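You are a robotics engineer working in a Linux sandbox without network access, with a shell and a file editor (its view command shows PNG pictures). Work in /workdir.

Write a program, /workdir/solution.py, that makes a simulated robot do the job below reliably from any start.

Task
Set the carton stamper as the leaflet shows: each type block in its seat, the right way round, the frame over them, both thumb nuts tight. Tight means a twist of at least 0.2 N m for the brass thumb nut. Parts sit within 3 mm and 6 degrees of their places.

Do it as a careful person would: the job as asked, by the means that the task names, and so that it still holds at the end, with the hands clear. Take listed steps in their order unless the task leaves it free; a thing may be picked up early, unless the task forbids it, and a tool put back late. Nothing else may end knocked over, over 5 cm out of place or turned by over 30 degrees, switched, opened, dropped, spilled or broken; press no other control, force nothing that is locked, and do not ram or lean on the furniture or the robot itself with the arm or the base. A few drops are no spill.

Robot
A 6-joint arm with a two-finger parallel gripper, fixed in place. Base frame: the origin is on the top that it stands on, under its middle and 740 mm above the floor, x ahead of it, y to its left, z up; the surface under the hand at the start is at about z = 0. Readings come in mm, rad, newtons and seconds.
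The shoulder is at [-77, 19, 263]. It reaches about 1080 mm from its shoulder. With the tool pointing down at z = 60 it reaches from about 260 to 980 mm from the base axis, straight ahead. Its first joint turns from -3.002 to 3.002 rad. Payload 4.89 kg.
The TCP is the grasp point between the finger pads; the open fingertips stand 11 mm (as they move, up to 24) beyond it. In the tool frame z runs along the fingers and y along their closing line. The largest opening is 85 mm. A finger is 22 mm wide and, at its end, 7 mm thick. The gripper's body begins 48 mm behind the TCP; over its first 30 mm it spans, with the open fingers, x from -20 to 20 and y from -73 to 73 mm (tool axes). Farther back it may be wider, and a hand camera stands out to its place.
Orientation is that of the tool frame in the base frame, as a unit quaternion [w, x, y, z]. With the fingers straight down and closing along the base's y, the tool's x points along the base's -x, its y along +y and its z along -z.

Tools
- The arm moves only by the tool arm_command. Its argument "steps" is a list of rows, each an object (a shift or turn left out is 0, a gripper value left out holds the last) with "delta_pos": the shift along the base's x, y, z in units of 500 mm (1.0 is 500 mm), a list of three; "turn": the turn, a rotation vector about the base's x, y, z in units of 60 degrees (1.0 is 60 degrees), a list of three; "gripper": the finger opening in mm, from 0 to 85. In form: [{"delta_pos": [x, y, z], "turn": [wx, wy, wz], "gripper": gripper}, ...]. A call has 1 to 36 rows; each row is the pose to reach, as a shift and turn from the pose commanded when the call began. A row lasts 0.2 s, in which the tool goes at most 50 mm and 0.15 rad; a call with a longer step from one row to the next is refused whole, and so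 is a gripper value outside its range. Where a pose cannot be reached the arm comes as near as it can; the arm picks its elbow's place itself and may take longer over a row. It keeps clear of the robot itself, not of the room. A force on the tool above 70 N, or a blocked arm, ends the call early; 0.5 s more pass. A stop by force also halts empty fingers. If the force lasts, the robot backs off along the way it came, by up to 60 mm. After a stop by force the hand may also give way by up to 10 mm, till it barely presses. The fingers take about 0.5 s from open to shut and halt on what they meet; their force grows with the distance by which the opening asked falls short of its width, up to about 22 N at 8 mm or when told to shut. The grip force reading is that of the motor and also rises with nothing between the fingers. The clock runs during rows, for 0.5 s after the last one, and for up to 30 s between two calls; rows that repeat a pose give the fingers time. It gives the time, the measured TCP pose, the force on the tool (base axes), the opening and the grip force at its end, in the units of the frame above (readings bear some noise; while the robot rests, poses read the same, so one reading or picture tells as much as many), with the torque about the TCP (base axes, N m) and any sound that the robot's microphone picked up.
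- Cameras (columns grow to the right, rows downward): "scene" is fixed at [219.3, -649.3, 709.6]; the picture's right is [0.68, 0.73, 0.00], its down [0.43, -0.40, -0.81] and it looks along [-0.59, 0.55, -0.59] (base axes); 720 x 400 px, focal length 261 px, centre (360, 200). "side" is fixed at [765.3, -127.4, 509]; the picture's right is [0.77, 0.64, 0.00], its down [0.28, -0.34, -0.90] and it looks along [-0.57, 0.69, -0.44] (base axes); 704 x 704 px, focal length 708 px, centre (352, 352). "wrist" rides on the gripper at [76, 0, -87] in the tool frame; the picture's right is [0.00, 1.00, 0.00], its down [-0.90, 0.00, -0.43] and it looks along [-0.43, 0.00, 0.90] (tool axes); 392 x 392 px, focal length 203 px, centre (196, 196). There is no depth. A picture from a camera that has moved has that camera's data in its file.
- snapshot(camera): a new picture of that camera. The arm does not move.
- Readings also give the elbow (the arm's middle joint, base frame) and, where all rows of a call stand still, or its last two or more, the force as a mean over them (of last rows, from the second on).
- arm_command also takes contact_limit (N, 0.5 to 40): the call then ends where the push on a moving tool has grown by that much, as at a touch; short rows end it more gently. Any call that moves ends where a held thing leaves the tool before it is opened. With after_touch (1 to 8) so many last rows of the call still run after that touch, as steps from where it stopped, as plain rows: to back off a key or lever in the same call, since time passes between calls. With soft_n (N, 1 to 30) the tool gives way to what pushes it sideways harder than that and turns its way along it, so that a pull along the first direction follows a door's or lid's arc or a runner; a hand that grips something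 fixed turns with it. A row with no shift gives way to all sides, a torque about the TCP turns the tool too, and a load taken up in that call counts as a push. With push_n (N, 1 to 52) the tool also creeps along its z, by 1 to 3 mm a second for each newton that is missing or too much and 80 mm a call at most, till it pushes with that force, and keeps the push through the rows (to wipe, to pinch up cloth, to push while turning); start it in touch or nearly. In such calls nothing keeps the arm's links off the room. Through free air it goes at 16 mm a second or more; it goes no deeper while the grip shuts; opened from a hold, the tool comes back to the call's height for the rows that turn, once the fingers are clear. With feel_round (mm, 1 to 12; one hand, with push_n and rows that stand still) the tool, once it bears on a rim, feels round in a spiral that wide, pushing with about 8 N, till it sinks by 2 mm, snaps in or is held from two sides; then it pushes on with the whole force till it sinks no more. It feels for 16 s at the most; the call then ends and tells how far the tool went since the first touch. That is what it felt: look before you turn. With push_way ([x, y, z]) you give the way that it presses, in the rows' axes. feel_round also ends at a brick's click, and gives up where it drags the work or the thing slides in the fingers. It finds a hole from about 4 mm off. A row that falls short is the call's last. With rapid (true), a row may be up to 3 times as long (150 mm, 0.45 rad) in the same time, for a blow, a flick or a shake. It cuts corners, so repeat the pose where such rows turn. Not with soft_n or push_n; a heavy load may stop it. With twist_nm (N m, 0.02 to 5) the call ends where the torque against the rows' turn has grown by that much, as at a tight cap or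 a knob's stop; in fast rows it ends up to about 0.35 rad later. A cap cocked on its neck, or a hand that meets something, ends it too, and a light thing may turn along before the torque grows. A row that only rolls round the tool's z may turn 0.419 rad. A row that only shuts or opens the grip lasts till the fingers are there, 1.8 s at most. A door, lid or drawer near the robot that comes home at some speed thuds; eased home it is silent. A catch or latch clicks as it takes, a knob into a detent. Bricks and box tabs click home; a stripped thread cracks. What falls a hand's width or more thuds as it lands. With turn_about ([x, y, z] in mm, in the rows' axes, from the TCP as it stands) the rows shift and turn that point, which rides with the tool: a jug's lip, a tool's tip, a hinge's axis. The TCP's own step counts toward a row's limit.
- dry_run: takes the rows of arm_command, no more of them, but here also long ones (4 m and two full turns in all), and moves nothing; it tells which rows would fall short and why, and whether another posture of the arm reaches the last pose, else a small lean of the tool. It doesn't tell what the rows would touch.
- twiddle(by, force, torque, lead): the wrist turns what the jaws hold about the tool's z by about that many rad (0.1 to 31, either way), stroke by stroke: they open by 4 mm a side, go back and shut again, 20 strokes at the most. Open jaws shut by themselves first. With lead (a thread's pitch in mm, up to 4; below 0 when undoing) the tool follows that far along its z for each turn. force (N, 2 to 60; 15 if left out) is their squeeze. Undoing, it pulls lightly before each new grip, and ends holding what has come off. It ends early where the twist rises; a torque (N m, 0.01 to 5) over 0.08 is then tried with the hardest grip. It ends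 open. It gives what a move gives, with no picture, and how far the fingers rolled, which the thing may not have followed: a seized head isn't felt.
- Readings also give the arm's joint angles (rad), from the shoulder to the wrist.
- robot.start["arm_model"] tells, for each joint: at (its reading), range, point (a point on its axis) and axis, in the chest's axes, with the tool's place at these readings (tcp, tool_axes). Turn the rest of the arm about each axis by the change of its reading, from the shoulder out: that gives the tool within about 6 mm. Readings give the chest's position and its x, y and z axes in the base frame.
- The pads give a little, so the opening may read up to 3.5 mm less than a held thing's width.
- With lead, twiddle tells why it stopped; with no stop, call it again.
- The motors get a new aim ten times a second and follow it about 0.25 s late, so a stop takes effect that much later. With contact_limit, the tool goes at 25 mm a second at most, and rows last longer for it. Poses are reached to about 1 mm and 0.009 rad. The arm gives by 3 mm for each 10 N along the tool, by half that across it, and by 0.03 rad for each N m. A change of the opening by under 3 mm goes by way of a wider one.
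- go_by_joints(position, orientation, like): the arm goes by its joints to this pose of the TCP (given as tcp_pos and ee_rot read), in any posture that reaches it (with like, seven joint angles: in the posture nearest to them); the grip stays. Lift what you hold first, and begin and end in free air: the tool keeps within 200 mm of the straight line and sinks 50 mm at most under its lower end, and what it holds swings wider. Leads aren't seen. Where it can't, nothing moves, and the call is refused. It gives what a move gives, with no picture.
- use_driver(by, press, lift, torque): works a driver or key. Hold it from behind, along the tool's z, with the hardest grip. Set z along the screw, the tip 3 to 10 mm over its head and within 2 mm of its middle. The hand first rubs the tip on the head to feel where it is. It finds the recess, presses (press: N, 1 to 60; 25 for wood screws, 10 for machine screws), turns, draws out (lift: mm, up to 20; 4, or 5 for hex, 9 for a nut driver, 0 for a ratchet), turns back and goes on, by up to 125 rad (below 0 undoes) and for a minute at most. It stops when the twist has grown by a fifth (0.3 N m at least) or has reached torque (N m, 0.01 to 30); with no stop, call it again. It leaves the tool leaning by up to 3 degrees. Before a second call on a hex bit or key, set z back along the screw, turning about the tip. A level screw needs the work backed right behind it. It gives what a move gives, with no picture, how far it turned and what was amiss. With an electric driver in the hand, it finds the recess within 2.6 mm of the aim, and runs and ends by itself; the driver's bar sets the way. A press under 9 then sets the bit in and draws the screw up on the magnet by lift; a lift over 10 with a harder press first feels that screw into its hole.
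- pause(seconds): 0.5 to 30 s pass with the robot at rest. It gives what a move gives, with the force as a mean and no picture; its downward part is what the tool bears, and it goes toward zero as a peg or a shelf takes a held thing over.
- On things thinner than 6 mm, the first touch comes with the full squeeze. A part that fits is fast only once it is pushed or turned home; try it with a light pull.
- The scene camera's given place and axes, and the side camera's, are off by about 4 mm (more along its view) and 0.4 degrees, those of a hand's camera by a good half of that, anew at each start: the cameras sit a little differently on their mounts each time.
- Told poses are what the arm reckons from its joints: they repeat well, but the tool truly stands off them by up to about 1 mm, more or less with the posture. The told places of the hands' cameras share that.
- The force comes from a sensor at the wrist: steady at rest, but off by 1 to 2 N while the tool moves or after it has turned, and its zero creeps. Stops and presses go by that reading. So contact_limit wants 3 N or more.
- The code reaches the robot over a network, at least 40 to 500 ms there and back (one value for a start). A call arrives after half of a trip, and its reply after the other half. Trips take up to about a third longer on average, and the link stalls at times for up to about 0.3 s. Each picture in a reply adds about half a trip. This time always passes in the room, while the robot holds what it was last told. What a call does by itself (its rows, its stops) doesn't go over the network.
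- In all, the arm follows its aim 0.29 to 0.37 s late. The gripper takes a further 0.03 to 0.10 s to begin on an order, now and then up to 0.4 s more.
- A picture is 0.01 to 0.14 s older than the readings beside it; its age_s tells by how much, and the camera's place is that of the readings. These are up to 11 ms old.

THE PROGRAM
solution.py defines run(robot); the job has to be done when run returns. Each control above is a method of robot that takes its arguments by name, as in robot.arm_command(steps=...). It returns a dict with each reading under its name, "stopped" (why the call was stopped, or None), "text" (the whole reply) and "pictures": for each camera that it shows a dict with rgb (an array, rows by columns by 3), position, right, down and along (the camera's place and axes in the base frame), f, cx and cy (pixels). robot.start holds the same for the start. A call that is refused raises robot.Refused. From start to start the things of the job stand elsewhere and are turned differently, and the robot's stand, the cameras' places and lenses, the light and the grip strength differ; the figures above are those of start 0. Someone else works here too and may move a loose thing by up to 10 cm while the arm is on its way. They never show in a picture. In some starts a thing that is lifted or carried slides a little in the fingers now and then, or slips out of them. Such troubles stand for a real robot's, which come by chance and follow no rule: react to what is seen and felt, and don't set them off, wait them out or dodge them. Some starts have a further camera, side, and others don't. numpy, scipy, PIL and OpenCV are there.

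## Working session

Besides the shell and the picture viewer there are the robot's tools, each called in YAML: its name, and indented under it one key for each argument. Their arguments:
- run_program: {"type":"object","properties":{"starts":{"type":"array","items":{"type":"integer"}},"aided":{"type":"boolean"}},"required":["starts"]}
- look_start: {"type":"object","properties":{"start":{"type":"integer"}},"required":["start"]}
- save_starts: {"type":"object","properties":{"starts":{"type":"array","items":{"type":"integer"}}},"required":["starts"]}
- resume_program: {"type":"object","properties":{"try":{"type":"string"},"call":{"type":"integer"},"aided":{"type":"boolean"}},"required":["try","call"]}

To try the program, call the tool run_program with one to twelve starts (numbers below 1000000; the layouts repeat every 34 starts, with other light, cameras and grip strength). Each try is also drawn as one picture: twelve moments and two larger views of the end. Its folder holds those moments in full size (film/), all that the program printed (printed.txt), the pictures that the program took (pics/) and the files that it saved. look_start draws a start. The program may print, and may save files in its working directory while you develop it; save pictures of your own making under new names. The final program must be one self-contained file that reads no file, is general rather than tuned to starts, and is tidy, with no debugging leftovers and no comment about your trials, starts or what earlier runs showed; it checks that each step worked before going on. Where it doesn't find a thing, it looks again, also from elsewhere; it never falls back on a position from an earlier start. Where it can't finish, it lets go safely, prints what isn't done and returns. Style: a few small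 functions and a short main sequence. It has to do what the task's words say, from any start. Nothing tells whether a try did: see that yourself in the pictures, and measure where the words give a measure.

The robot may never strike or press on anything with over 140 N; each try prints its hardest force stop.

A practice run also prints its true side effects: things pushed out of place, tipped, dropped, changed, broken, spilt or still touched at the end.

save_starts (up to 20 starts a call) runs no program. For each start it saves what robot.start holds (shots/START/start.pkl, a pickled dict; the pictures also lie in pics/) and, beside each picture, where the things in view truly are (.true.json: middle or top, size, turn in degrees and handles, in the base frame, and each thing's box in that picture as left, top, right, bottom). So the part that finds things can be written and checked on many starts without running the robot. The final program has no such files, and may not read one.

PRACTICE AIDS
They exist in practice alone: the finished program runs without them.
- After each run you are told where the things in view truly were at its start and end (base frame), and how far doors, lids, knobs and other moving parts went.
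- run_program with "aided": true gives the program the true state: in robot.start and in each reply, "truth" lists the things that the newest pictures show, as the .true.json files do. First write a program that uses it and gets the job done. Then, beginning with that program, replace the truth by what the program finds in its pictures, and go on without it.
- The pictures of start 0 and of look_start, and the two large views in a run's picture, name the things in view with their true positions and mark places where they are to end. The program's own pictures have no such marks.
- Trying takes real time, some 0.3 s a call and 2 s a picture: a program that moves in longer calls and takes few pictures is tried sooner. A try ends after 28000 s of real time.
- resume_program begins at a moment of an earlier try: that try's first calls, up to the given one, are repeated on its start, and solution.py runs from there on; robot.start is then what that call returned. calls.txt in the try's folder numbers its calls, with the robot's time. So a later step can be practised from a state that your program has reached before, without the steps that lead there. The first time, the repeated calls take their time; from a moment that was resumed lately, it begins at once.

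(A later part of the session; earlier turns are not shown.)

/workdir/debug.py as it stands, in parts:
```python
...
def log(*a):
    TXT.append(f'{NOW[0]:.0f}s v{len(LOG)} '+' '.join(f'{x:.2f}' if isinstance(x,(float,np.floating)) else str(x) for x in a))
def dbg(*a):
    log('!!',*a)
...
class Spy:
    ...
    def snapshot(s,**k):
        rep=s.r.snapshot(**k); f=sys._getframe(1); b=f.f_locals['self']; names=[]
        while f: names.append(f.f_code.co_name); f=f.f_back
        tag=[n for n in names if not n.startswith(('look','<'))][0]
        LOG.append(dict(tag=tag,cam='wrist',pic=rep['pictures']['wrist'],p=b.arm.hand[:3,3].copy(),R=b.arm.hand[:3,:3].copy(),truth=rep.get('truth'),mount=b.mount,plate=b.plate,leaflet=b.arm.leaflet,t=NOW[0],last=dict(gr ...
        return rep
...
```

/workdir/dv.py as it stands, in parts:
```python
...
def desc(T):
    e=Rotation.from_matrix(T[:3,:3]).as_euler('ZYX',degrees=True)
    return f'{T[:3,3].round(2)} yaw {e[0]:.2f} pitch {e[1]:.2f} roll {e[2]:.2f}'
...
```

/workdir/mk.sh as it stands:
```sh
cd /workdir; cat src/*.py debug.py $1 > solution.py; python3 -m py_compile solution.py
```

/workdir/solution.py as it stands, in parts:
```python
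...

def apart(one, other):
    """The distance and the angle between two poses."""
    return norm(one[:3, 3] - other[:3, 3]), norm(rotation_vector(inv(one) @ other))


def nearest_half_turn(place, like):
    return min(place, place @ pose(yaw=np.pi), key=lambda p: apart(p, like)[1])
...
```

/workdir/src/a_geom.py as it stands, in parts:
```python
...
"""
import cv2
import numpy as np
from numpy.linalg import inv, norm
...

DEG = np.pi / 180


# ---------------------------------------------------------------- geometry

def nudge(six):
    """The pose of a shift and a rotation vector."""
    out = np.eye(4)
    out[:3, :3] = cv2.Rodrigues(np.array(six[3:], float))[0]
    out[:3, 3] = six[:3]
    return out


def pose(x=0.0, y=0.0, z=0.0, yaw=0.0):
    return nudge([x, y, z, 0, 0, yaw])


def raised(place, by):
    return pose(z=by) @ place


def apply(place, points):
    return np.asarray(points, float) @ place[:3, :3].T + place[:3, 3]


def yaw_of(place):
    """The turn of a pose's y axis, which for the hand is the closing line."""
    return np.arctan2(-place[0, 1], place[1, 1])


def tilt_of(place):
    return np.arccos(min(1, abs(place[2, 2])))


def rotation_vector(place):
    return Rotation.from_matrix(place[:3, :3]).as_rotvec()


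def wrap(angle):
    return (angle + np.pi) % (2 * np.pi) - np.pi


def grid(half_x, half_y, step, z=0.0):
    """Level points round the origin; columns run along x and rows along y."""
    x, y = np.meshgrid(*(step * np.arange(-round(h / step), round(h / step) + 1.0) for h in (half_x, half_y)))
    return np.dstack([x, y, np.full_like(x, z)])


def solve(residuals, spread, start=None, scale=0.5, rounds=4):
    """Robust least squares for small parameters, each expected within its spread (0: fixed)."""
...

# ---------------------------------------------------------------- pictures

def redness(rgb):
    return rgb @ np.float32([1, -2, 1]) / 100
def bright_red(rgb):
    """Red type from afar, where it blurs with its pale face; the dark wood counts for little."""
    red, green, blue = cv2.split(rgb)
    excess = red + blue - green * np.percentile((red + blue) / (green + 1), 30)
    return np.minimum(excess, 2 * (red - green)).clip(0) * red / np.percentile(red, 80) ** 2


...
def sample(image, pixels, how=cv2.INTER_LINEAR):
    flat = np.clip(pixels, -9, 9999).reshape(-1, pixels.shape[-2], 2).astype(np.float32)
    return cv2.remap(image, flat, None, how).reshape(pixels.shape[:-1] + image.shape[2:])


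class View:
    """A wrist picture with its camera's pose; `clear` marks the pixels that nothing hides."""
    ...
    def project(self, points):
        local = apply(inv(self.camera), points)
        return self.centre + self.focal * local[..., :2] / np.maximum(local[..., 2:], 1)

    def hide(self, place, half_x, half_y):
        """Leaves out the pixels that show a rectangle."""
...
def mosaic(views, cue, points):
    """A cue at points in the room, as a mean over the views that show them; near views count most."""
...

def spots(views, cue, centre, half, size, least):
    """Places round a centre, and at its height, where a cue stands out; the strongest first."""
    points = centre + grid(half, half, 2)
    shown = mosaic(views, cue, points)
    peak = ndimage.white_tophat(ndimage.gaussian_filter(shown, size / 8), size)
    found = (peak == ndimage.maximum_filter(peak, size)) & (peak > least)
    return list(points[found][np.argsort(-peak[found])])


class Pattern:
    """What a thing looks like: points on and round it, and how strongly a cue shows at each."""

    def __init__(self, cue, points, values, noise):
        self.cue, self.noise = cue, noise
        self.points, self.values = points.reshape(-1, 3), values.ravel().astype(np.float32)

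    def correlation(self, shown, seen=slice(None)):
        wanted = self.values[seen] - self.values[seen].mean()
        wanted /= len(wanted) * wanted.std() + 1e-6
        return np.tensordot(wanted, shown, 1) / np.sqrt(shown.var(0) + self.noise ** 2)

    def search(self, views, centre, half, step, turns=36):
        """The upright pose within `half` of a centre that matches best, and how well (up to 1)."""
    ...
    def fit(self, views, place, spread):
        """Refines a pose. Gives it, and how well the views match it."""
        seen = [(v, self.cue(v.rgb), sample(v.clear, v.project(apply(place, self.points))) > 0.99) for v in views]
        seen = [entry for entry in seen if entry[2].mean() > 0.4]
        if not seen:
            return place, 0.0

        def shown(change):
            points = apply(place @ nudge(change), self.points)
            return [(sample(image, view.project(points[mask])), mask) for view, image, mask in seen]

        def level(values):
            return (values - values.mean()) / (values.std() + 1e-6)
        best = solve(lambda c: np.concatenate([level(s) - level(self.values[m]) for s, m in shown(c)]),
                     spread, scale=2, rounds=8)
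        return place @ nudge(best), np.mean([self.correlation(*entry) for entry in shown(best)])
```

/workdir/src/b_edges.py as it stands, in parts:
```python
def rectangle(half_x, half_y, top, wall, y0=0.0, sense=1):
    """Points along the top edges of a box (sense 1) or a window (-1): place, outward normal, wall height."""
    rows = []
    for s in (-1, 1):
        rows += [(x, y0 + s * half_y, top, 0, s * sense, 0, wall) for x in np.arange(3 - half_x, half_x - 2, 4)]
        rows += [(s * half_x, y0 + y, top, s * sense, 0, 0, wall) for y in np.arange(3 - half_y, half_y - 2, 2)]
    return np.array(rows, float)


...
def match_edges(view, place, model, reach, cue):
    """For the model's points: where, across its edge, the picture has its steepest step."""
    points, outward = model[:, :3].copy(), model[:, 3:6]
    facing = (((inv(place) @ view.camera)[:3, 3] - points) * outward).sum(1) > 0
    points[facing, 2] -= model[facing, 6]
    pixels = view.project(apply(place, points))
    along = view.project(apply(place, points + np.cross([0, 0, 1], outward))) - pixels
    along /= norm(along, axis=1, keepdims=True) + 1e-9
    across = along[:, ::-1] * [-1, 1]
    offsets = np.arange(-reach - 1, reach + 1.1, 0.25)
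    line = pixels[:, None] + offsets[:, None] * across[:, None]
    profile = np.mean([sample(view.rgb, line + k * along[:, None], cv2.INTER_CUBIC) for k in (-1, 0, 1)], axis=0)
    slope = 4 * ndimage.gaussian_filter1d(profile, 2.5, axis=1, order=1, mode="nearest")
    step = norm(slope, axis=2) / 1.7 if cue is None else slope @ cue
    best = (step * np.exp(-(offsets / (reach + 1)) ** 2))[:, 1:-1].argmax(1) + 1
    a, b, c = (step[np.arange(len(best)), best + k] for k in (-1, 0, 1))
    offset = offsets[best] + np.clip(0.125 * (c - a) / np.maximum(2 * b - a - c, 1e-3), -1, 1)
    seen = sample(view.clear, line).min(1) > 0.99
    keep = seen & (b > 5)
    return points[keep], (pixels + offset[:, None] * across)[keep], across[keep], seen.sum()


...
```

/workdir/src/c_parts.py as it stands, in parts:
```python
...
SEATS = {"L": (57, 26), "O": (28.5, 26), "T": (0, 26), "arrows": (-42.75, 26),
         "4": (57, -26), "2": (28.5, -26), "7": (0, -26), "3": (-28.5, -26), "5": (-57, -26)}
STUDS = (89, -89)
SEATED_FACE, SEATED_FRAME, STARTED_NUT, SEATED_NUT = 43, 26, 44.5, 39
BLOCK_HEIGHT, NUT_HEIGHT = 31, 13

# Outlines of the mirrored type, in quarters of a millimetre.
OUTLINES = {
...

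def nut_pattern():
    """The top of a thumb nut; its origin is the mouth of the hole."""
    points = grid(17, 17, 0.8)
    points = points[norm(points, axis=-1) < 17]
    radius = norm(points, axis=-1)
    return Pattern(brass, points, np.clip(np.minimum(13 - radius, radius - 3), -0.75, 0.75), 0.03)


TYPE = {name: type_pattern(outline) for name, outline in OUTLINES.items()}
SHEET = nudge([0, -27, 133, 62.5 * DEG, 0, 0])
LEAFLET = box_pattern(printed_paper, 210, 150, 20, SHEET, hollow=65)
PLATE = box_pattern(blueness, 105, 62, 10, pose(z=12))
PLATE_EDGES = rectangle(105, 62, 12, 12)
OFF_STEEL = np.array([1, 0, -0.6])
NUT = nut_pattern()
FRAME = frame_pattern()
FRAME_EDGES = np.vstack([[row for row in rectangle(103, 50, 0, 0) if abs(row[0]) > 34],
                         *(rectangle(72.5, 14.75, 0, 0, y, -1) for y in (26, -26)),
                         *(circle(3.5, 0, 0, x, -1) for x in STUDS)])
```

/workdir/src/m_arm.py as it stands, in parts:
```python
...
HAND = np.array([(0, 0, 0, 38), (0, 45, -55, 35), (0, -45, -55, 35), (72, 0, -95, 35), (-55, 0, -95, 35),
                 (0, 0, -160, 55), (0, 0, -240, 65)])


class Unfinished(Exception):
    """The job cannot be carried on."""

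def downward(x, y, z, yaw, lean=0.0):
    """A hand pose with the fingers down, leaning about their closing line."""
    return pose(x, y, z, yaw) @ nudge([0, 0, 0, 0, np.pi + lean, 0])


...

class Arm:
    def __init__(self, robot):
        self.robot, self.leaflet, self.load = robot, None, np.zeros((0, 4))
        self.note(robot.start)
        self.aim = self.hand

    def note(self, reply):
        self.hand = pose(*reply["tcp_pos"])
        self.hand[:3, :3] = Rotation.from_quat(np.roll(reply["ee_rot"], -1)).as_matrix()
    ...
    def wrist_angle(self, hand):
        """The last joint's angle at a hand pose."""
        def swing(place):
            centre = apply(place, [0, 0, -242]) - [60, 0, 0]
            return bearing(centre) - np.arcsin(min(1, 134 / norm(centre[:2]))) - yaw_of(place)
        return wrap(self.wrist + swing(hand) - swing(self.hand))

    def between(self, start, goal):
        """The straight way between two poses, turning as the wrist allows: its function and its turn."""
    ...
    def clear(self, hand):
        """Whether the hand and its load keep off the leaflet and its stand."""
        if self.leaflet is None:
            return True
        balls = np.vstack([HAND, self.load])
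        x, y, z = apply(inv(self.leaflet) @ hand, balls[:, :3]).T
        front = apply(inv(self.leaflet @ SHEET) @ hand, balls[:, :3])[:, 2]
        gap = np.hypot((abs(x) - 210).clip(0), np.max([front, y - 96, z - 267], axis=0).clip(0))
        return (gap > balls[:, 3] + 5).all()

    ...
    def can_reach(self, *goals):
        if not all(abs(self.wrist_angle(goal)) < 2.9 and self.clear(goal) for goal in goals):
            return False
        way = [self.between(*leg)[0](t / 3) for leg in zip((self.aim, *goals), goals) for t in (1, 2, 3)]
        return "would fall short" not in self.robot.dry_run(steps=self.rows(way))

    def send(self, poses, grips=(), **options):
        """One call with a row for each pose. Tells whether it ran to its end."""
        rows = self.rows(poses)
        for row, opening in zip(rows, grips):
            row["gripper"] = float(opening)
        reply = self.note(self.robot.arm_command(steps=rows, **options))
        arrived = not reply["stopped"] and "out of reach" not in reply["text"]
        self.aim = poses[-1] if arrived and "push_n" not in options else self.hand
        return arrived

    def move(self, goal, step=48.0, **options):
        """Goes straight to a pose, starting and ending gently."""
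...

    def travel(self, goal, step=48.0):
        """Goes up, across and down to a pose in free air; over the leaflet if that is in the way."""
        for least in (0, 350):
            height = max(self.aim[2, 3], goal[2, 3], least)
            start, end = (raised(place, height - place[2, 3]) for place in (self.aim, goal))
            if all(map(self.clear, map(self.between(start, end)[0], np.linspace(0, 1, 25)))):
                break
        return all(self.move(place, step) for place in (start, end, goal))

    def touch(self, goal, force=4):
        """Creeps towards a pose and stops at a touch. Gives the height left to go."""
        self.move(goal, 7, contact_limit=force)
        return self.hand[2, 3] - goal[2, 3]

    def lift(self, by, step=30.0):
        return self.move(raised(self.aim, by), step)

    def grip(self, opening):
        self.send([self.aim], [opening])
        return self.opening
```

View /workdir/v/a.png

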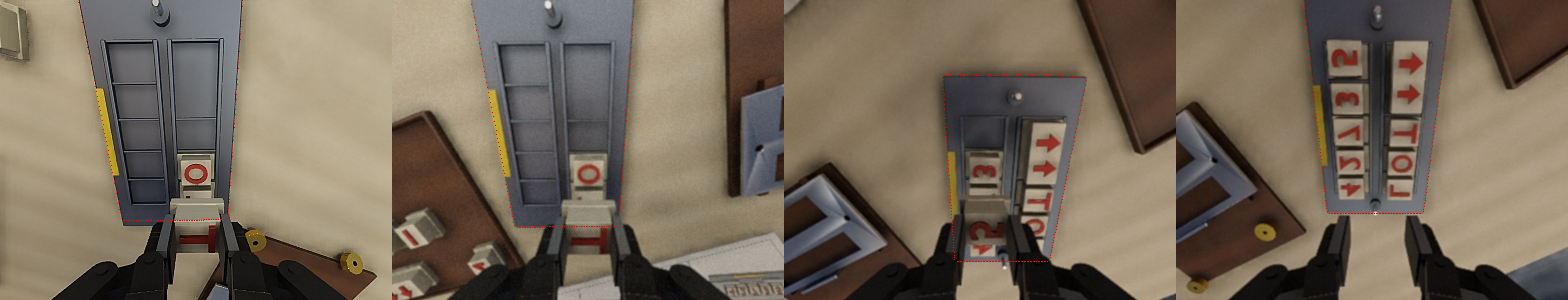

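```bash
cd /workdir && cp -r src old/src1 && python3 - <<'E'
def sub(f,*pairs):
    s=open(f).read()
    for a,b in pairs:
        assert a in s,(f,a)
        s=s.replace(a,b)
    open(f,'w').write(s)
def cut(f,a,b,new):
    s=open(f).read(); i=s.index(a); j=s.index(b,i) if b else len(s)
    open(f,'w').write(s[:i]+new+s[j:])
open('ed.py','w').write('''def sub(f,*pairs):
    s=open(f).read()
    for a,b in pairs:
        assert a in s,(f,a)
        s=s.replace(a,b)
    open(f,'w').write(s)
def cut(f,a,b,new):
    s=open(f).read(); i=s.index(a); j=s.index(b,i+1) if b else len(s)
    open(f,'w').write(s[:i]+new+s[j:])
A,B,C,M,N,P=['/workdir/src/'+x+'.py' for x in 'a_geom b_edges c_parts m_arm n_bench p_job'.split()]
''')
from ed import *
sub(A,('''def tilt_of(place):
    return np.arccos(min(1, abs(place[2, 2])))
''','''def tilt_of(place):
    return np.arccos(np.clip(place[2, 2], -1, 1))


def bearing(point):
    return np.arctan2(point[1], point[0])
'''),('''def wrap(angle)''','''def apart(one, other):
    """The distance and the angle between two poses."""
    return norm(one[:3, 3] - other[:3, 3]), norm(rotation_vector(inv(one) @ other))


def wrap(angle)'''),('''

# ---------------------------------------------------------------- pictures''','''

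def best(fits):
    """Of some results that end with their match, the one that matches best."""
    return max(fits, key=lambda fit: fit[-1], default=(None, 0.0))


# ---------------------------------------------------------------- pictures'''))
cut(A,'def spots','class Pattern','''def peaks(points, strength, size, least):
    found = (strength == ndimage.maximum_filter(strength, size)) & (strength > least)
    return list(points[found][np.argsort(-strength[found])])


def spots(views, cue, centre, half, least):
    """Places round a centre, and at its height, where a cue stands out; the strongest first."""
    points = centre + grid(half, half, 2)
    shown = ndimage.gaussian_filter(mosaic(views, cue, points), 2.5)
    return peaks(points, ndimage.white_tophat(shown, 20), 19, least)


''')
cut(A,'        best = solve(lambda',None,'''        change = solve(lambda c: np.concatenate([level(s) - level(self.values[m]) for s, m in shown(c)]),
                       spread, scale=2, rounds=8)
        return place @ nudge(change), np.mean([self.correlation(*entry) for entry in shown(change)])

    def tumble(self, views, centre):
        """The best pose of any tilt that has the middle of the coloured part at a centre."""
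        turns = Rotation.from_euler("ZYZ", np.mgrid[0:360:20, 15:116:20, 0:360:18].reshape(3, -1).T, True).as_matrix()
        for sight in (view.camera[:3, 3] - centre for view in views):
            turns = turns[turns[:, :, 2] @ sight > 0.2 * norm(sight)]
        places = np.tile(np.eye(4), (len(turns), 1, 1))
        places[:, :3, :3] = turns
        places[:, :3, 3] = centre - turns @ self.points[self.values > 0.5].mean(0)
        points = np.stack([apply(place, self.points) for place in places], axis=1)
        scores = sum(self.correlation(sample(self.cue(view.rgb), view.project(points))) for view in views)
        place, _ = best(self.fit(views, place, FREE) for place in places[np.argsort(-scores)[:8]])
        return self.fit(views, place, FREE)


''')
sub(A,('DEG = np.pi / 180\n','''DEG = np.pi / 180

# How far a fit may shift and turn a pose: within its plane, also in height, and in all ways.
FLAT, UPRIGHT, FREE = [3, 3, 0, 0, 0, 0.1], [3, 3, 4, 0, 0, 0.1], [3, 3, 4, 0.3, 0.3, 0.2]
'''))
cut(B,'def rectangle','def rectangle' and '    """Points along','''# ---------------------------------------------------------------- edges

def rectangle(half_x, half_y, top, wall, y0=0.0, sense=1):
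''')
cut(B,'    keep = seen & (b > 5)',None,'''    return points[seen], (pixels + offset[:, None] * across)[seen], across[seen], b[seen] > 5, outward[seen]


def edge_errors(views, matches, place):
    """How many pixels each point of a model lies off its edge; many where none was found."""
    return np.concatenate([np.where(found, ((view.project(apply(place, points)) - pixels) * across).sum(1), 99)
                           for view, (points, pixels, across, found, _) in zip(views, matches)])


def edge_share(views, matches, place):
    """The share of the visible edges that fit: of the long sides or of the ends, whichever is less."""
    sides = np.vstack([match[-1] for match in matches])[:, :2] ** 2
    return min((abs(edge_errors(views, matches, place)) < 1) @ sides / (sides.sum(0) + 3))


def fit_edges(views, place, model, spread, cue=None, reaches=(8, 4, 2)):
    """Refines a pose by a model's edges. Gives the pose and the share of them that fit."""
    change = np.zeros(6)
    for reach in reaches:
        matches = [match_edges(view, place @ nudge(change), model, reach, cue) for view in views]
        change = solve(lambda c: edge_errors(views, matches, place @ nudge(c)), spread, change, reach / 4)
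    return place @ nudge(change), edge_share(views, matches, place @ nudge(change))


''')
cut(C,'SEATS = ','STUDS','''SEATS = {"L": (58, 26), "O": (29, 26), "T": (0, 26), "arrows": (-43.5, 26),
         "4": (58, -26), "2": (29, -26), "7": (0, -26), "3": (-29, -26), "5": (-58, -26)}
''')
cut(C,'SEATED_FACE','# Outlines','''
# Heights over the table of the parts' tops on the plate.
SEATED_FACE, SEATED_FRAME, STARTED_NUT, SEATED_NUT = 43, 25.5, 44, 38.3

''')
cut(C,'def nut_pattern','TYPE = ','''def nut_pattern(boss):
    """A side of a thumb nut's head, with the hole's mouth standing out by the boss."""
    points = grid(17, 17, 0.8)
    points = points[norm(points, axis=-1) < 17]
    radius = norm(points, axis=-1)
    points[radius < 7, 2] = boss
    return Pattern(brass, points, np.clip(np.minimum(13 - radius, radius - 3), -0.75, 0.75), 0.03)


''')
sub(C,('NUT = nut_pattern()','NUT, NUT_UNDERSIDE = nut_pattern(0), nut_pattern(4)'))
cut(M,'def downward','class Arm','''class Slipped(Exception):
    """A held part has left the fingers."""


def downward(x, y, z, yaw, lean=0.0):
    """A hand pose with the fingers down, leaning about their closing line."""
    return pose(x, y, z, yaw) @ nudge([0, 0, 0, 0, np.pi + lean, 0])


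def lean_of(up, yaw):
    """The lean of a hand at this yaw whose fingers point against a direction."""
    return np.arctan2(up[0] * np.cos(yaw) + up[1] * np.sin(yaw), up[2])


''')
sub(M,('(0, 0, -240, 65)])\n','(0, 0, -240, 65)])\nLEANS = DEG * np.array([0, 11, -11, 22, -22, 33, -33])\nFINGERTIP = 24\n'),
('self.robot, self.leaflet, self.load = robot, None, np.zeros((0, 4))','self.robot, self.leaflet, self.bulk, self.held = robot, None, HAND, 0'),
('        balls = np.vstack([HAND, self.load])\n',''),('balls[:','self.bulk[:'),
('''        return arrived
''','''        if self.opening < self.held / 2 and self.held:
            self.held, self.bulk = 0, HAND
            raise Slipped
        return arrived
'''),('''        self.send([self.aim], [opening])
''','''        self.held, self.bulk = 0, HAND
        self.send([self.aim], [opening])
'''))
cut(M,'    def travel','    def touch','''    def travel(self, goal):
        """Goes up, across and down to a pose in free air; higher if something is in the way."""
        step = 48 if self.bulk is HAND else 20
        for extra in (0, 60, 150, 300):
            height = max(self.aim[2, 3], goal[2, 3] + extra)
            start, end = (raised(place, height - place[2, 3]) for place in (self.aim, goal))
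            way = map(self.between(start, end)[0], np.linspace(0.04, 1, 25))
            if all(map(self.clear, way)) and all(self.move(place, step) for place in (start, end, goal)):
                return
        raise Unfinished("the arm's way is blocked")

''')
E
cat > src/n_bench.py <<'E'
# ---------------------------------------------------------------- finding things

class Bench:
    """The arm, what is known of the things on the bench, and the ways of looking at them."""

    def __init__(self, robot):
        self.arm, self.mount, self.plate = Arm(robot), np.eye(4), None
        self.overview, self.surveyed = [], 0
        self.faces = {}
        self.last_seen, self.misses = None, 0

    def look(self, hand=None):
        arm = self.arm
        if hand is not None:
            arm.travel(hand)
        view = View(arm.robot.snapshot(camera="wrist")["pictures"]["wrist"], arm.hand, arm.opening, self.mount)
        if arm.leaflet is not None:
            view.hide(arm.leaflet @ SHEET, 212, 150)
        return view

    def look_from(self, hands):
        return [self.look(hand) for hand in hands if self.arm.can_reach(hand)]

    def look_at(self, point, *offsets):
        """Views of a point, with the hand at these offsets (tool axes) from it; none if it is out of reach."""
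        for lean, turn in product(LEANS, (0, 60, -60, 120, -120)):
            hands = [downward(*point, bearing(point) + turn * DEG, lean) @ pose(*offset) for offset in offsets]
            if self.arm.can_reach(*hands):
                return [self.look(hand) for hand in hands]
        return []

    def look_round(self, centre, turns, out, height, lean=0):
        """Views from a ring over a centre: outwards, or inwards if `out` is below zero."""
        return self.look_from(pose(*centre[:2], 0, bearing(centre) + turn * DEG) @ downward(out, 0, height, 0, lean * DEG)
                              for turn in turns)

    def surveys(self):
        """The overview at hand, then new ones from other places."""
        if self.overview:
            yield self.overview
        for _ in range(3):
            shift, out, height = ((0, 170, 340), (25, 230, 360), (-25, 120, 350))[self.surveyed % 3]
            self.surveyed += 1
            self.overview = self.look_round(self.plate[:3, 3], shift + np.array([-140, -85, -30, 30, 85, 140]), out, height)
            yield self.overview


def find_plate(bench):
    """Looks for the plate from high up, in one direction after another."""
    here, yaw = bench.arm.aim[:3, 3] * [1, 1, 0], yaw_of(bench.arm.aim)
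    here *= min(1, 500 / norm(here))
    for height, turn in product((420, 540), range(0, 360, 60)):
        for view in bench.look_from([downward(*here[:2], height, yaw + turn * DEG)]):
            place, match = PLATE.search([view], here, 600, 10, 24)
            views = bench.look_at(place[:3, 3], (0, 0, -340)) if match > 0.45 else []
            if views:
                place = PLATE.search(views, place[:3, 3], 120, 5, 60)[0]
                place, share = fit_edges(views, place, PLATE_EDGES, UPRIGHT, OFF_STEEL)
                front, back = (mosaic(views, yellowness, apply(place, grid(35, 1, 1, 12) + [0, y, 0])).mean()
                               for y in (-58.5, 58.5))
                if share > 0.4 and abs(front - back) > 0.25:
                    return pose(*place[:2, 3], 0, yaw_of(place) + np.pi * (back > front))
    raise Unfinished("the stamp plate was not found")


def find_leaflet(bench):
    views, centre = [], bench.plate[:3, 3]
    for turns in ((-140, -50, 40, 130), (-95, -5, 85)):
        views += bench.look_round(centre, turns, 60, 420, -22)
        place, match = LEAFLET.search(views, centre, 600, 15, 48)
        if match > 0.5:
            return LEAFLET.search(views, place[:3, 3], 30, 4, 180)[0]
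    raise Unfinished("the leaflet, which the hand must keep clear of, was not found")


def calibrate(views, plate):
    """The plate's pose and the camera's error on its mount, from views of the plate's outline."""
    def errors(trial):
        for view in views:
            view.camera = view.told @ nudge(trial[6:])
        return edge_errors(views, matches, plate @ nudge(trial[:6]))
    change = np.zeros(12)
    for reach in (10, 6, 4, 2, 2):
        matches = [match_edges(view, plate @ nudge(change[:6]), PLATE_EDGES, reach, OFF_STEEL) for view in views]
        change = solve(errors, [9, 9, 0, 0, 0, 0.1, 3, 3, 4, 0.01, 0.01, 0.01], change, reach / 4)
        errors(change)
    return plate @ nudge(change[:6]), nudge(change[6:]), edge_share(views, matches, plate @ nudge(change[:6]))


def get_bearings(bench):
    """Finds the plate and the leaflet, and measures how the camera sits on the hand."""
    bench.arm.lift(max(0, 420 - bench.arm.aim[2, 3]))
    for shift in (0, 20, -20):
        bench.plate = find_plate(bench)
        bench.arm.leaflet = find_leaflet(bench)
        views = bench.look_round(bench.plate[:3, 3], shift + np.array([110, -10, -130]), 40, 130)
        views += bench.look_round(bench.plate[:3, 3], shift + np.array([-70, 50]), 95, 150)
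        if len(views) > 2:
            plate, mount, share = calibrate(views, bench.plate)
            if share > 0.65:
                bench.plate, bench.mount = plate, mount
                return
    raise Unfinished("the camera could not be checked against the plate")


def track_plate(bench, hand):
    """Measures the plate anew with the hand turned as in a pose given in the plate's frame."""
    for _ in range(3):
        view = bench.look(bench.plate @ downward(0, 0, 115, yaw_of(hand)) @ pose(25))
        place, share = fit_edges([view], bench.plate, PLATE_EDGES, FLAT, OFF_STEEL)
        log('plate', desc(inv(bench.plate) @ place), share)
        if share > 0.5:
            bench.plate = place
            return
        dbg('plate lost')
        bench.plate, bench.overview, bench.faces = find_plate(bench), [], {}
    raise Unfinished("the stamp plate could not be measured")


def free_spots(bench):
    """Points of bare table with room for the fingers, the nearest to the plate first."""
    overview, points = next(bench.surveys()), bench.plate[:3, 3] + grid(330, 330, 3)
    away = norm(points - bench.plate[:3, 3], axis=-1)
    colour = mosaic(overview, blueness, points)
    table = np.median(colour[(away > 125) & (away < 160)])
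    bare = (abs(colour - table) < 0.13) & (mosaic(overview, bright_red, points + [0, 0, 32]) < 0.08)
    room = 3 * ndimage.distance_transform_edt(ndimage.median_filter(bare, 3))
    points, cost = points[::8, ::8], (away + 15 * (70 - room).clip(0))[::8, ::8]
    return points[cost < 700][np.argsort(cost[cost < 700])]


def read_type(view, spot):
    """The upright block that a view shows near a spot: its name, its face's pose and the match."""
    return best((name, *face.fit([view], face.search([view], spot, 14, 1.0, 24)[0], FLAT))
                for name, face in TYPE.items())


def unread(bench, spot):
    return all(norm(spot - face[:3, 3]) > (22 if name == "arrows" else 14) for name, face in bench.faces.items())


def read_from_above(bench, near):
    """Notes the blocks that stand round a point."""
    near = np.array([*near[:2], 36])
    for view in bench.look_at(near, (-50, 0, -135)):
        for spot in spots([view], bright_red, near, 100, 0.06)[:14]:
            name, face, match = read_type(view, spot) if unread(bench, spot) else (None, None, 0)
            if match > 0.87:
                bench.faces.setdefault(name, face)


def read_from_sides(bench, name, near):
    """Notes a block that has tumbled near a point."""
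    bench.arm.grip(85)
    views = bench.look_round(near, range(-165, 160, 45), -70, 130, -20)
    points = np.array([grid(120, 120, 2, z) for z in range(6, 80, 2)]) + near * [1, 1, 0]
    reds = [sample(ndimage.gaussian_filter(bright_red(v.rgb) * v.clear, 4), v.project(points)) for v in views]
    face, match = best(TYPE[name].tumble([views[i - 1], views[i]], spot) for i in range(len(views))
                       for spot in [p for p in peaks(points, np.sqrt(reds[i - 1] * reds[i]), 9, 0.03) if unread(bench, p)][:4])
    dbg('sides', name, match, face is not None and desc(face))
    if match > 0.8:
        bench.faces[name] = face


def block_leads(bench):
    """Places to look for a block: where it was last, then the red spots of ever new overviews."""
    if bench.last_seen is not None:
        yield read_from_above, bench.last_seen
        yield read_from_sides, bench.last_seen
    for overview in bench.surveys():
        places = spots(overview, bright_red, bench.plate[:3, 3] + [0, 0, 36], 550, 0.04)[:14]
        yield from ((way, place) for way in (read_from_above, read_from_sides) for place in places if unread(bench, place))
        bench.faces.clear()


def find_block(bench, name):
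    """Roughly where a block's face is."""
    leads = block_leads(bench)
    while name not in bench.faces:
        way, place = next(leads, (None, None))
        if way is None:
            raise Unfinished(f"type block {name} was not found")
        way(bench, place) if way is read_from_above else way(bench, name, place)
    return bench.faces.pop(name)


def measure_block(bench, name, rough, hand):
    """A block's face from two close views over a hand pose, or None if it is not there."""
    views = bench.look_from([hand @ pose(-70, 0, -62), hand @ pose(z=-45)])
    if not views:
        return None
    read, face, _ = read_type(views[0], rough[:3, 3])
    if name == "O" and apart(face, rough)[1] > np.pi / 2:
        face = face @ pose(yaw=np.pi)
    upright = TYPE[name].fit(views, face, UPRIGHT)[0]
    leaning, match = best(TYPE[name].fit(views, start, FREE) for start in (upright, rough))
    log('block', name, read, desc(leaning), match)
    if match < 0.85 or read != name and tilt_of(leaning) < 10 * DEG:
        return None
    return upright if tilt_of(leaning) < 10 * DEG else leaning


def measure_frame(bench, near):
    """The frame's pose if it lies near a point, else None."""
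    near = np.array([*near[:2], 22])
    views = bench.look_at(near, (-40, 45, -150), (-40, -45, -150))
    if not views:
        return None
    starts = [FRAME.search(views, near, 60, 3, 120)[0], raised(bench.plate, SEATED_FRAME)]
    place, share = best(fit_edges(views, start, FRAME_EDGES, [4, 4, 6, 0.1, 0.1, 0.05]) for start in starts)
    log('frame', desc(place), share)
    return place if share > 0.45 else None


def find_frame(bench):
    searched = (FRAME.search(views, bench.plate[:3, 3] + [0, 0, 22], 450, 7)[0][:3, 3] for views in bench.surveys())
    for near in chain([bench.last_seen], searched):
        if near is not None and (place := measure_frame(bench, near)) is not None:
            return place
    raise Unfinished("the clamping frame was not found")


def measure_nut(bench, near):
    """The pose of a nut's top if one lies near a point, else None."""
    views = bench.look_at(near, (-95, 70, -85), (-95, -70, -85), (0, 0, -75))
    if not views:
        return None
    top = best(NUT.search(views, np.array([*near[:2], z]), 25, 1.0, 1) for z in range(12, 60, 4))[0]
    upright = NUT.fit(views, top, UPRIGHT)[0]
    tilts = [(0, 0)] + [(0.6 * np.cos(a), 0.6 * np.sin(a)) for a in np.arange(6) * 60 * DEG]
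    top, match = best(NUT.fit(views, upright @ nudge([0, 0, -4, *tilt, 0]) @ pose(z=4), FREE) for tilt in tilts)
    log('nut', desc(top), match)
    if match < 0.8:
        return None
    return upright if tilt_of(top) < 7 * DEG else top


def find_nut(bench, taken):
    """A nut other than those on the studs that are taken."""
    yellow = (spot for views in bench.surveys()
              for spot in spots(views, yellowness, bench.plate[:3, 3] + [0, 0, 20], 550, 0.25)[:8])
    for near in chain([] if bench.last_seen is None else [bench.last_seen], yellow):
        x, y, _ = apply(inv(bench.plate), near)
        on_strip = abs(x) < 48 and abs(y + 58) < 8
        if not on_strip and all(np.hypot(x - stud, y) > 25 for stud in taken):
            if (top := measure_nut(bench, near)) is not None:
                return top
    raise Unfinished("a thumb nut was not found")


E
cat > src/p_job.py <<'E'
# ---------------------------------------------------------------- handling parts

def let_go(bench, by=8):
    arm = bench.arm
    bench.last_seen = apply(arm.hand, [0, 0, 16])
    arm.grip(arm.opening + by)
    arm.move(arm.aim @ pose(z=-20), 8)
    arm.lift(max(25, 85 - arm.aim[2, 3]))


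def take(bench, grasp, width, room=11):
    """Grips a part of this width and lifts it clear of the others. Tells whether that worked."""
    arm = bench.arm
    arm.grip(width + room)
    arm.travel(grasp @ pose(z=-45))
    short = arm.touch(grasp)
    if short > 1:
        arm.lift(1.5)
    if short < 4 and abs(arm.grip(0) - width) < min(3.5, width / 2):
        arm.held = arm.opening
        return True
    dbg('not taken', short, arm.opening)
    bench.misses += 1
    let_go(bench, width + room - arm.opening)
    return False


def reachable(bench, grasps):
    """The grasps that the arm can reach, leaving out as many of the first as have been missed."""
    fit = (grasp for grasp in grasps if bench.arm.can_reach(grasp @ pose(z=-45), grasp))
    options = list(islice(fit, bench.misses + 2))
    if not options:
        raise Unfinished("a part is out of reach")
    return options[bench.misses % len(options):]


def stances(part, yaws):
    """Yaws and leans for gripping a part: first leaning as it does, then upright, then any."""
    leaning = [(yaw, np.clip(lean_of(part[:3, 2], yaw), LEANS.min(), LEANS.max())) for yaw in yaws[:2]]
    return leaning * int(tilt_of(part) > 25 * DEG) + [(yaw, lean) for lean in LEANS for yaw in yaws]


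def set_aside(bench, part):
    """Stands the gripped part on bare table, as upright as the hand can turn it, for a better grip."""
    arm = bench.arm
    yaw = yaw_of(arm.hand)
    lean = wrap(lean_of(-arm.hand[:3, 2], yaw) - lean_of(part[:3, 2], yaw))
    lean = np.clip(lean, -38 * DEG, 38 * DEG) * (abs(lean) < 78 * DEG)
    arm.lift(max(25, 92 - arm.aim[2, 3]))
    for spot, side in product(free_spots(bench)[:40], (-1, 1)):
        hand = downward(*spot[:2], 0, bearing(spot) + side * np.copysign(np.pi / 2, arm.wrist), lean) @ pose(z=-FINGERTIP)
        if arm.can_reach(raised(hand, 70), hand, downward(*spot[:2], 25, yaw_of(hand))):
            arm.travel(raised(hand, 70))
            arm.touch(hand, 3)
            dbg('set aside', desc(arm.hand))
            return let_go(bench, 12)
    raise Unfinished("there is no room to set a part down")


def insert(arm, goal):
    """Lowers a held part into its place, feeling round for it if it stops too high."""
    for reach in (3, 5):
        if arm.touch(raised(goal, -2)) > 4.5:
            log("feel from", desc(inv(goal) @ arm.hand))
            arm.send([arm.aim] * 2, push_n=6, feel_round=reach)
        log('inserted', desc(inv(goal) @ arm.hand))
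        if arm.hand[2, 3] < goal[2, 3] + 4:
            return
        if reach == 3:
            arm.lift(5)
            arm.move(raised(goal, arm.aim[2, 3] - goal[2, 3]))


def sits(place, seats, distance, angle):
    return place is not None and any(np.less(apart(place, seat), (distance, angle * DEG)).all() for seat in seats)


# ---------------------------------------------------------------- the steps; each is one attempt and tells if it is done

def block_grasps(face):
    """Hand poses that grip a block's body: across its height first, if that is about level."""
    sides = [axis for axis in (1, 0) if abs(face[2, axis]) < 0.72]
    yaws = [bearing(face[:3, axis]) + turn for axis in sides for turn in (np.pi / 2, -np.pi / 2)]
    tip = apply(face, [0, 0, -9]) - [0, 0, 4 + 3 * face[2, 2]]
    return [downward(*tip, yaw, lean) @ pose(z=-FINGERTIP) for yaw, lean in stances(face, yaws)]


def block_seats(name):
    return [pose(*SEATS[name], SEATED_FACE, turn) for turn in ((0, np.pi) if name == "O" else (0,))]


def seat_block(bench, name, seat, hold):
    """Carries the gripped block to its seat, allowing for how far it has slid down in the fingers."""
    arm = bench.arm
    arm.lift(max(25, 95 - arm.aim[2, 3]))
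    track_plate(bench, seat @ hold)
    view = bench.look(raised(bench.plate @ seat @ hold, 45))
    face = arm.hand @ inv(hold)
    slid, match = best(TYPE[name].fit([view], raised(face, -by), [0, 0.3, 3, 0, 0, 0.02]) for by in (0, 4, 8))
    slide = np.clip(face[2, 3] - slid[2, 3], 0, 12) * (match > 0.7)
    log('slide', face[2, 3] - slid[2, 3], match)
    insert(arm, raised(bench.plate @ seat @ hold, slide))
    let_go(bench)


def set_block(bench, name):
    arm = bench.arm
    rough = face = find_block(bench, name)
    holds = [inv(rough) @ grasp for grasp in reachable(bench, block_grasps(rough))]
    holds.sort(key=lambda h: norm(apply(rough @ h, [76, 0, 0]) - bench.plate[:3, 3]))
    direct = ((hold, seat) for hold, seat in product(holds, block_seats(name))
              if abs(hold[0, 0]) > 0.999 and arm.can_reach(bench.plate @ seat @ hold))
    hold, seat = next(direct, (holds[0], None))
    width = 27 if abs(hold[1, 1]) > 0.7 else 53 if name == "arrows" else 24
    if tilt_of(rough) < 35 * DEG:
        arm.grip(width + 11)
        face = measure_block(bench, name, rough, rough @ hold)
        if face is None:
            dbg('block gone', name)
            bench.last_seen, bench.overview = rough[:3, 3], []
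            return False
        if apart(face, rough)[1] > 9 * DEG:
            bench.faces[name] = face
            return False
    if not take(bench, face @ hold, width, 11 if tilt_of(face) < DEG else 16):
        return False
    if seat is None or tilt_of(face) > DEG:
        set_aside(bench, face)
        return False
    hold[[0, 2], 3] = (inv(face) @ arm.hand @ pose(z=20))[[0, 2], 3] + [0, 20]
    seat_block(bench, name, seat, hold)
    face = measure_block(bench, name, bench.plate @ seat, bench.plate @ seat @ hold)
    if face is not None:
        bench.faces[name] = face
        log('check', name, desc(inv(bench.plate @ seat) @ face))
    return sits(face, [bench.plate @ seat], 2.7, 5)


def lower_frame(bench, seat, hold):
    """Lowers the held frame over the studs, after looking how it hangs in the fingers."""
    arm = bench.arm
    tab = pose(0, np.copysign(52, hold[1, 3]), 7)
    edges = FRAME_EDGES - [*tab[:3, 3], 0, 0, 0, 0]
    arm.travel(raised(bench.plate @ seat @ hold, 55))
    for height in (35, 24, 24, 24):
        view = bench.look()
        starts = [arm.hand @ inv(hold) @ tab @ nudge([0, 0, z, 0, pitch * DEG, 0]) for z in (0, -5) for pitch in (0, 8, -8, 16, -16)]
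        place, share = best(fit_edges([view], start, edges, [3, 0.5, 3, 0.03, 0.1, 0.01]) for start in starts)
        log('frame in hand', desc(inv(starts[0]) @ place), share)
        if share > 0.4:
            hold = tab @ inv(place) @ arm.hand
        arm.move(raised(bench.plate @ seat @ hold, height), 10)
        if height < 30:
            left = arm.touch(bench.plate @ seat @ hold)
            log('frame left', left)
            if left < 13:
                return
            arm.lift(10)
    insert(arm, bench.plate @ seat @ hold)


def set_frame(bench):
    arm = bench.arm
    frame, seats = find_frame(bench), [pose(z=SEATED_FRAME, yaw=turn) for turn in (0, np.pi)]
    if sits(frame, bench.plate @ seats, 2.7, 2.5):
        return True
    holds = [downward(0, y, 1 + 11 * abs(np.sin(lean)), turn, lean) @ pose(z=-FINGERTIP)
             for lean, y, turn in product(LEANS, (52, -52)[::1 - 2 * (bench.misses % 2)], (0, np.pi))]
    ways = ((hold, seat) for hold in holds if arm.can_reach(raised(frame @ hold, 65), frame @ hold)
            for seat in sorted(seats, key=lambda s: apart(bench.plate @ s, frame)[1]) if arm.can_reach(bench.plate @ seat @ hold))
    hold, seat = next(ways, (None, None))
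    if hold is None:
        raise Unfinished("the frame is out of reach")
    track_plate(bench, seat @ hold)
    if take(bench, frame @ hold, 4, 12):
        hold = inv(frame) @ arm.hand
        arm.bulk = np.vstack([HAND, np.insert(apply(inv(hold), grid(100, 50, 50).reshape(-1, 3)), 3, 10, axis=1)])
        arm.lift(65, 15)
        lower_frame(bench, seat, hold)
        let_go(bench, 4)
        bench.last_seen = bench.plate[:3, 3]
    return False


def nut_grasps(bench, top):
    """Hand poses that grip a nut's head: along its level line, or where the ground beside it is most even."""
    centre = apply(top, [0, 0, -4.5])
    yaws = bearing(centre) + DEG * np.array([0, 30, -30, 60, -60, 90, -90, 120, -120])
    if tilt_of(top) > DEG:
        yaws = bearing(top[:3, 2]) + DEG * np.array([0, 180, 20, -20])
    else:
        view, pads = bench.look(), np.vstack([grid(12, 6, 2, -6) + [0, y, 0] for y in (22, -22)])
        ground = mosaic([view], blueness, np.array([apply(pose(*centre, yaw), pads) for yaw in yaws]))
        uneven = (abs(ground - np.median(ground)) > 0.12).mean((1, 2))
        yaws = yaws[np.argsort(uneven + 0.002 * np.arange(len(yaws)))][:max(4, (uneven < uneven.min() + 0.03).sum())]
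    return [downward(*centre, yaw, lean) @ pose(13 * lean, 0, -20.5) for yaw, lean in stances(top, yaws)]


def pull_tight(arm, end, idle):
    """Turns the gripped nut on in small steps, up to a pose. Lets go, and gives the twist that it bore."""
    while arm.twist - idle < TWIST + 0.06 and wrap(yaw_of(arm.aim) - yaw_of(end)) > 0:
        arm.send([arm.aim @ pose(yaw=1.2 * DEG)])
        log('  pull', arm.twist - idle, arm.opening)
    borne = arm.twist
    arm.grip(31)
    log('  borne', borne - arm.twist)
    return borne - arm.twist


def screw_down(arm, grasp, rise):
    """Runs a nut down by its rise in short strokes that keep the fingers off the blocks. Tells if it is tight."""
    arm.grip(31)
    arm.travel(raised(grasp, 35))
    if arm.touch(raised(grasp, rise)) > 3:
        return False
    idle = arm.twist
    for stroke in range(int(9 * rise) + 25):
        left = max(0, rise - stroke / 9)
        turned = [raised(grasp, left) @ pose(yaw=angle * DEG) for angle in np.linspace(-20, 20, 5 if left > 1.2 else 13)]
        arm.send([arm.aim, raised(grasp, left)] + turned[:1] * 3, [31] * 4 + [0])
        closed = arm.twist - idle
        free = arm.twist - idle < 0.15 and arm.send(turned[1:], twist_nm=0.15) and arm.twist - idle < 0.15
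        log('stroke', stroke, free, closed, arm.twist - idle, arm.opening, arm.last['contact_force'])
        if arm.opening < 20:
            return False
        if not free:
            if pull_tight(arm, turned[-1] @ pose(yaw=6 * DEG), idle) > TWIST:
                return True
            idle = arm.twist
            arm.move(raised(grasp, left))
    return False


def set_nut(bench, stud):
    arm = bench.arm
    top = find_nut(bench, STUDS[:STUDS.index(stud)])
    seated = pose(stud, 0, SEATED_NUT)
    hand = min((seated @ downward(0, 0, 16, turn) for turn in (0, np.pi)), key=lambda h: abs(arm.wrist_angle(bench.plate @ h)))
    x, y, rise = apply(inv(bench.plate @ seated), top[:3, 3])
    if np.hypot(x, y) < 3 and rise < 8.5 and tilt_of(top) < DEG:
        track_plate(bench, hand)
        tight = screw_down(arm, bench.plate @ hand, max(0, rise))
        let_go(bench, 31 - arm.opening)
        track_plate(bench, hand)
        top = measure_nut(bench, (bench.plate @ seated)[:3, 3])
        log('nut done', tight, top is not None and desc(inv(bench.plate @ seated) @ top))
        return tight and top is not None and tilt_of(top) < DEG and apart(top, bench.plate @ seated)[0] < 2.7
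    grasp = reachable(bench, nut_grasps(bench, top))[0]
    if not take(bench, grasp, 25, 12):
        return False
    if tilt_of(top) > DEG or grasp[2, 2] > -0.999:
        set_aside(bench, top)
        return False
    goal = raised(hand, STARTED_NUT - SEATED_NUT) @ pose(-apply(inv(arm.hand), top[:3, 3])[0])
    arm.lift(max(25, 85 - arm.aim[2, 3]))
    track_plate(bench, hand)
    arm.travel(raised(bench.plate @ goal, 25))
    insert(arm, bench.plate @ goal)
    let_go(bench, 31 - arm.opening)
    return False


def carry_out(bench, what, step, *arguments):
    """Repeats a step till it is seen to be done."""
    bench.last_seen, bench.misses = None, 0
    for _ in range(14):
        log('--', what)
        try:
            if step(bench, *arguments):
                return
        except Slipped:
            dbg('slipped', what, desc(bench.arm.hand))
            bench.last_seen, bench.overview = np.array([*bench.arm.hand[:2, 3], 20]), []
    raise Unfinished(f"{what} would not go into its place")


def withdraw(bench):
    """Puts down whatever is still held and takes the hand clear."""
    arm = bench.arm
    with suppress(Slipped):
        if arm.held:
            arm.touch(raised(arm.aim, FINGERTIP - arm.aim[2, 3]))
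            let_go(bench)
    arm.lift(max(0, 220 - arm.aim[2, 3]))


def run(robot):
    bench = Bench(robot)
    steps = [(f"type block {name}", set_block, name) for name in SEATS] + [("the frame", set_frame)]
    steps += [(f"the {which} thumb nut", set_nut, stud) for which, stud in zip(("first", "second"), STUDS)]
    try:
        get_bearings(bench)
        while steps:
            carry_out(bench, *steps[0])
            steps.pop(0)
    except (Unfinished, robot.Refused) as trouble:
        print(f"Stopped, as {trouble}. Not done: {', '.join(step[0] for step in steps)}.")
    withdraw(bench)
E
python3 - <<'E'
import sys; sys.path.insert(0,'/workdir')
from ed import *
sub(A,('import cv2\n','from contextlib import suppress\nfrom itertools import chain, islice, product\n\nimport cv2\n'))
sub(C,('STUDS = (89, -89)\n','STUDS = (89, -89)\nTWIST = 0.26  # N m that a nut must bear: the 0.2 asked for, and a margin for the sensor\'s noise\n'))
E
sh mk.sh
cat > rep.sh <<'E'
for d in /workdir/runs/$1_start*; do echo "== ${d##*start} feel $(grep -c 'feel from' $d/log.txt) strokes $(grep -c stroke $d/log.txt) tries $(grep -c -- ' -- ' $d/log.txt) borne $(grep borne $d/log.txt | awk '{printf "%s ",$4}') left $(grep 'frame left' $d/log.txt | awk '{printf "%s ",$5}')"; grep -E '!!|STOP' $d/log.txt | grep -v 'left the tool' | tr -s ' ' | cut -c1-${2:-90}; done
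E
```

```text
(no output)
```

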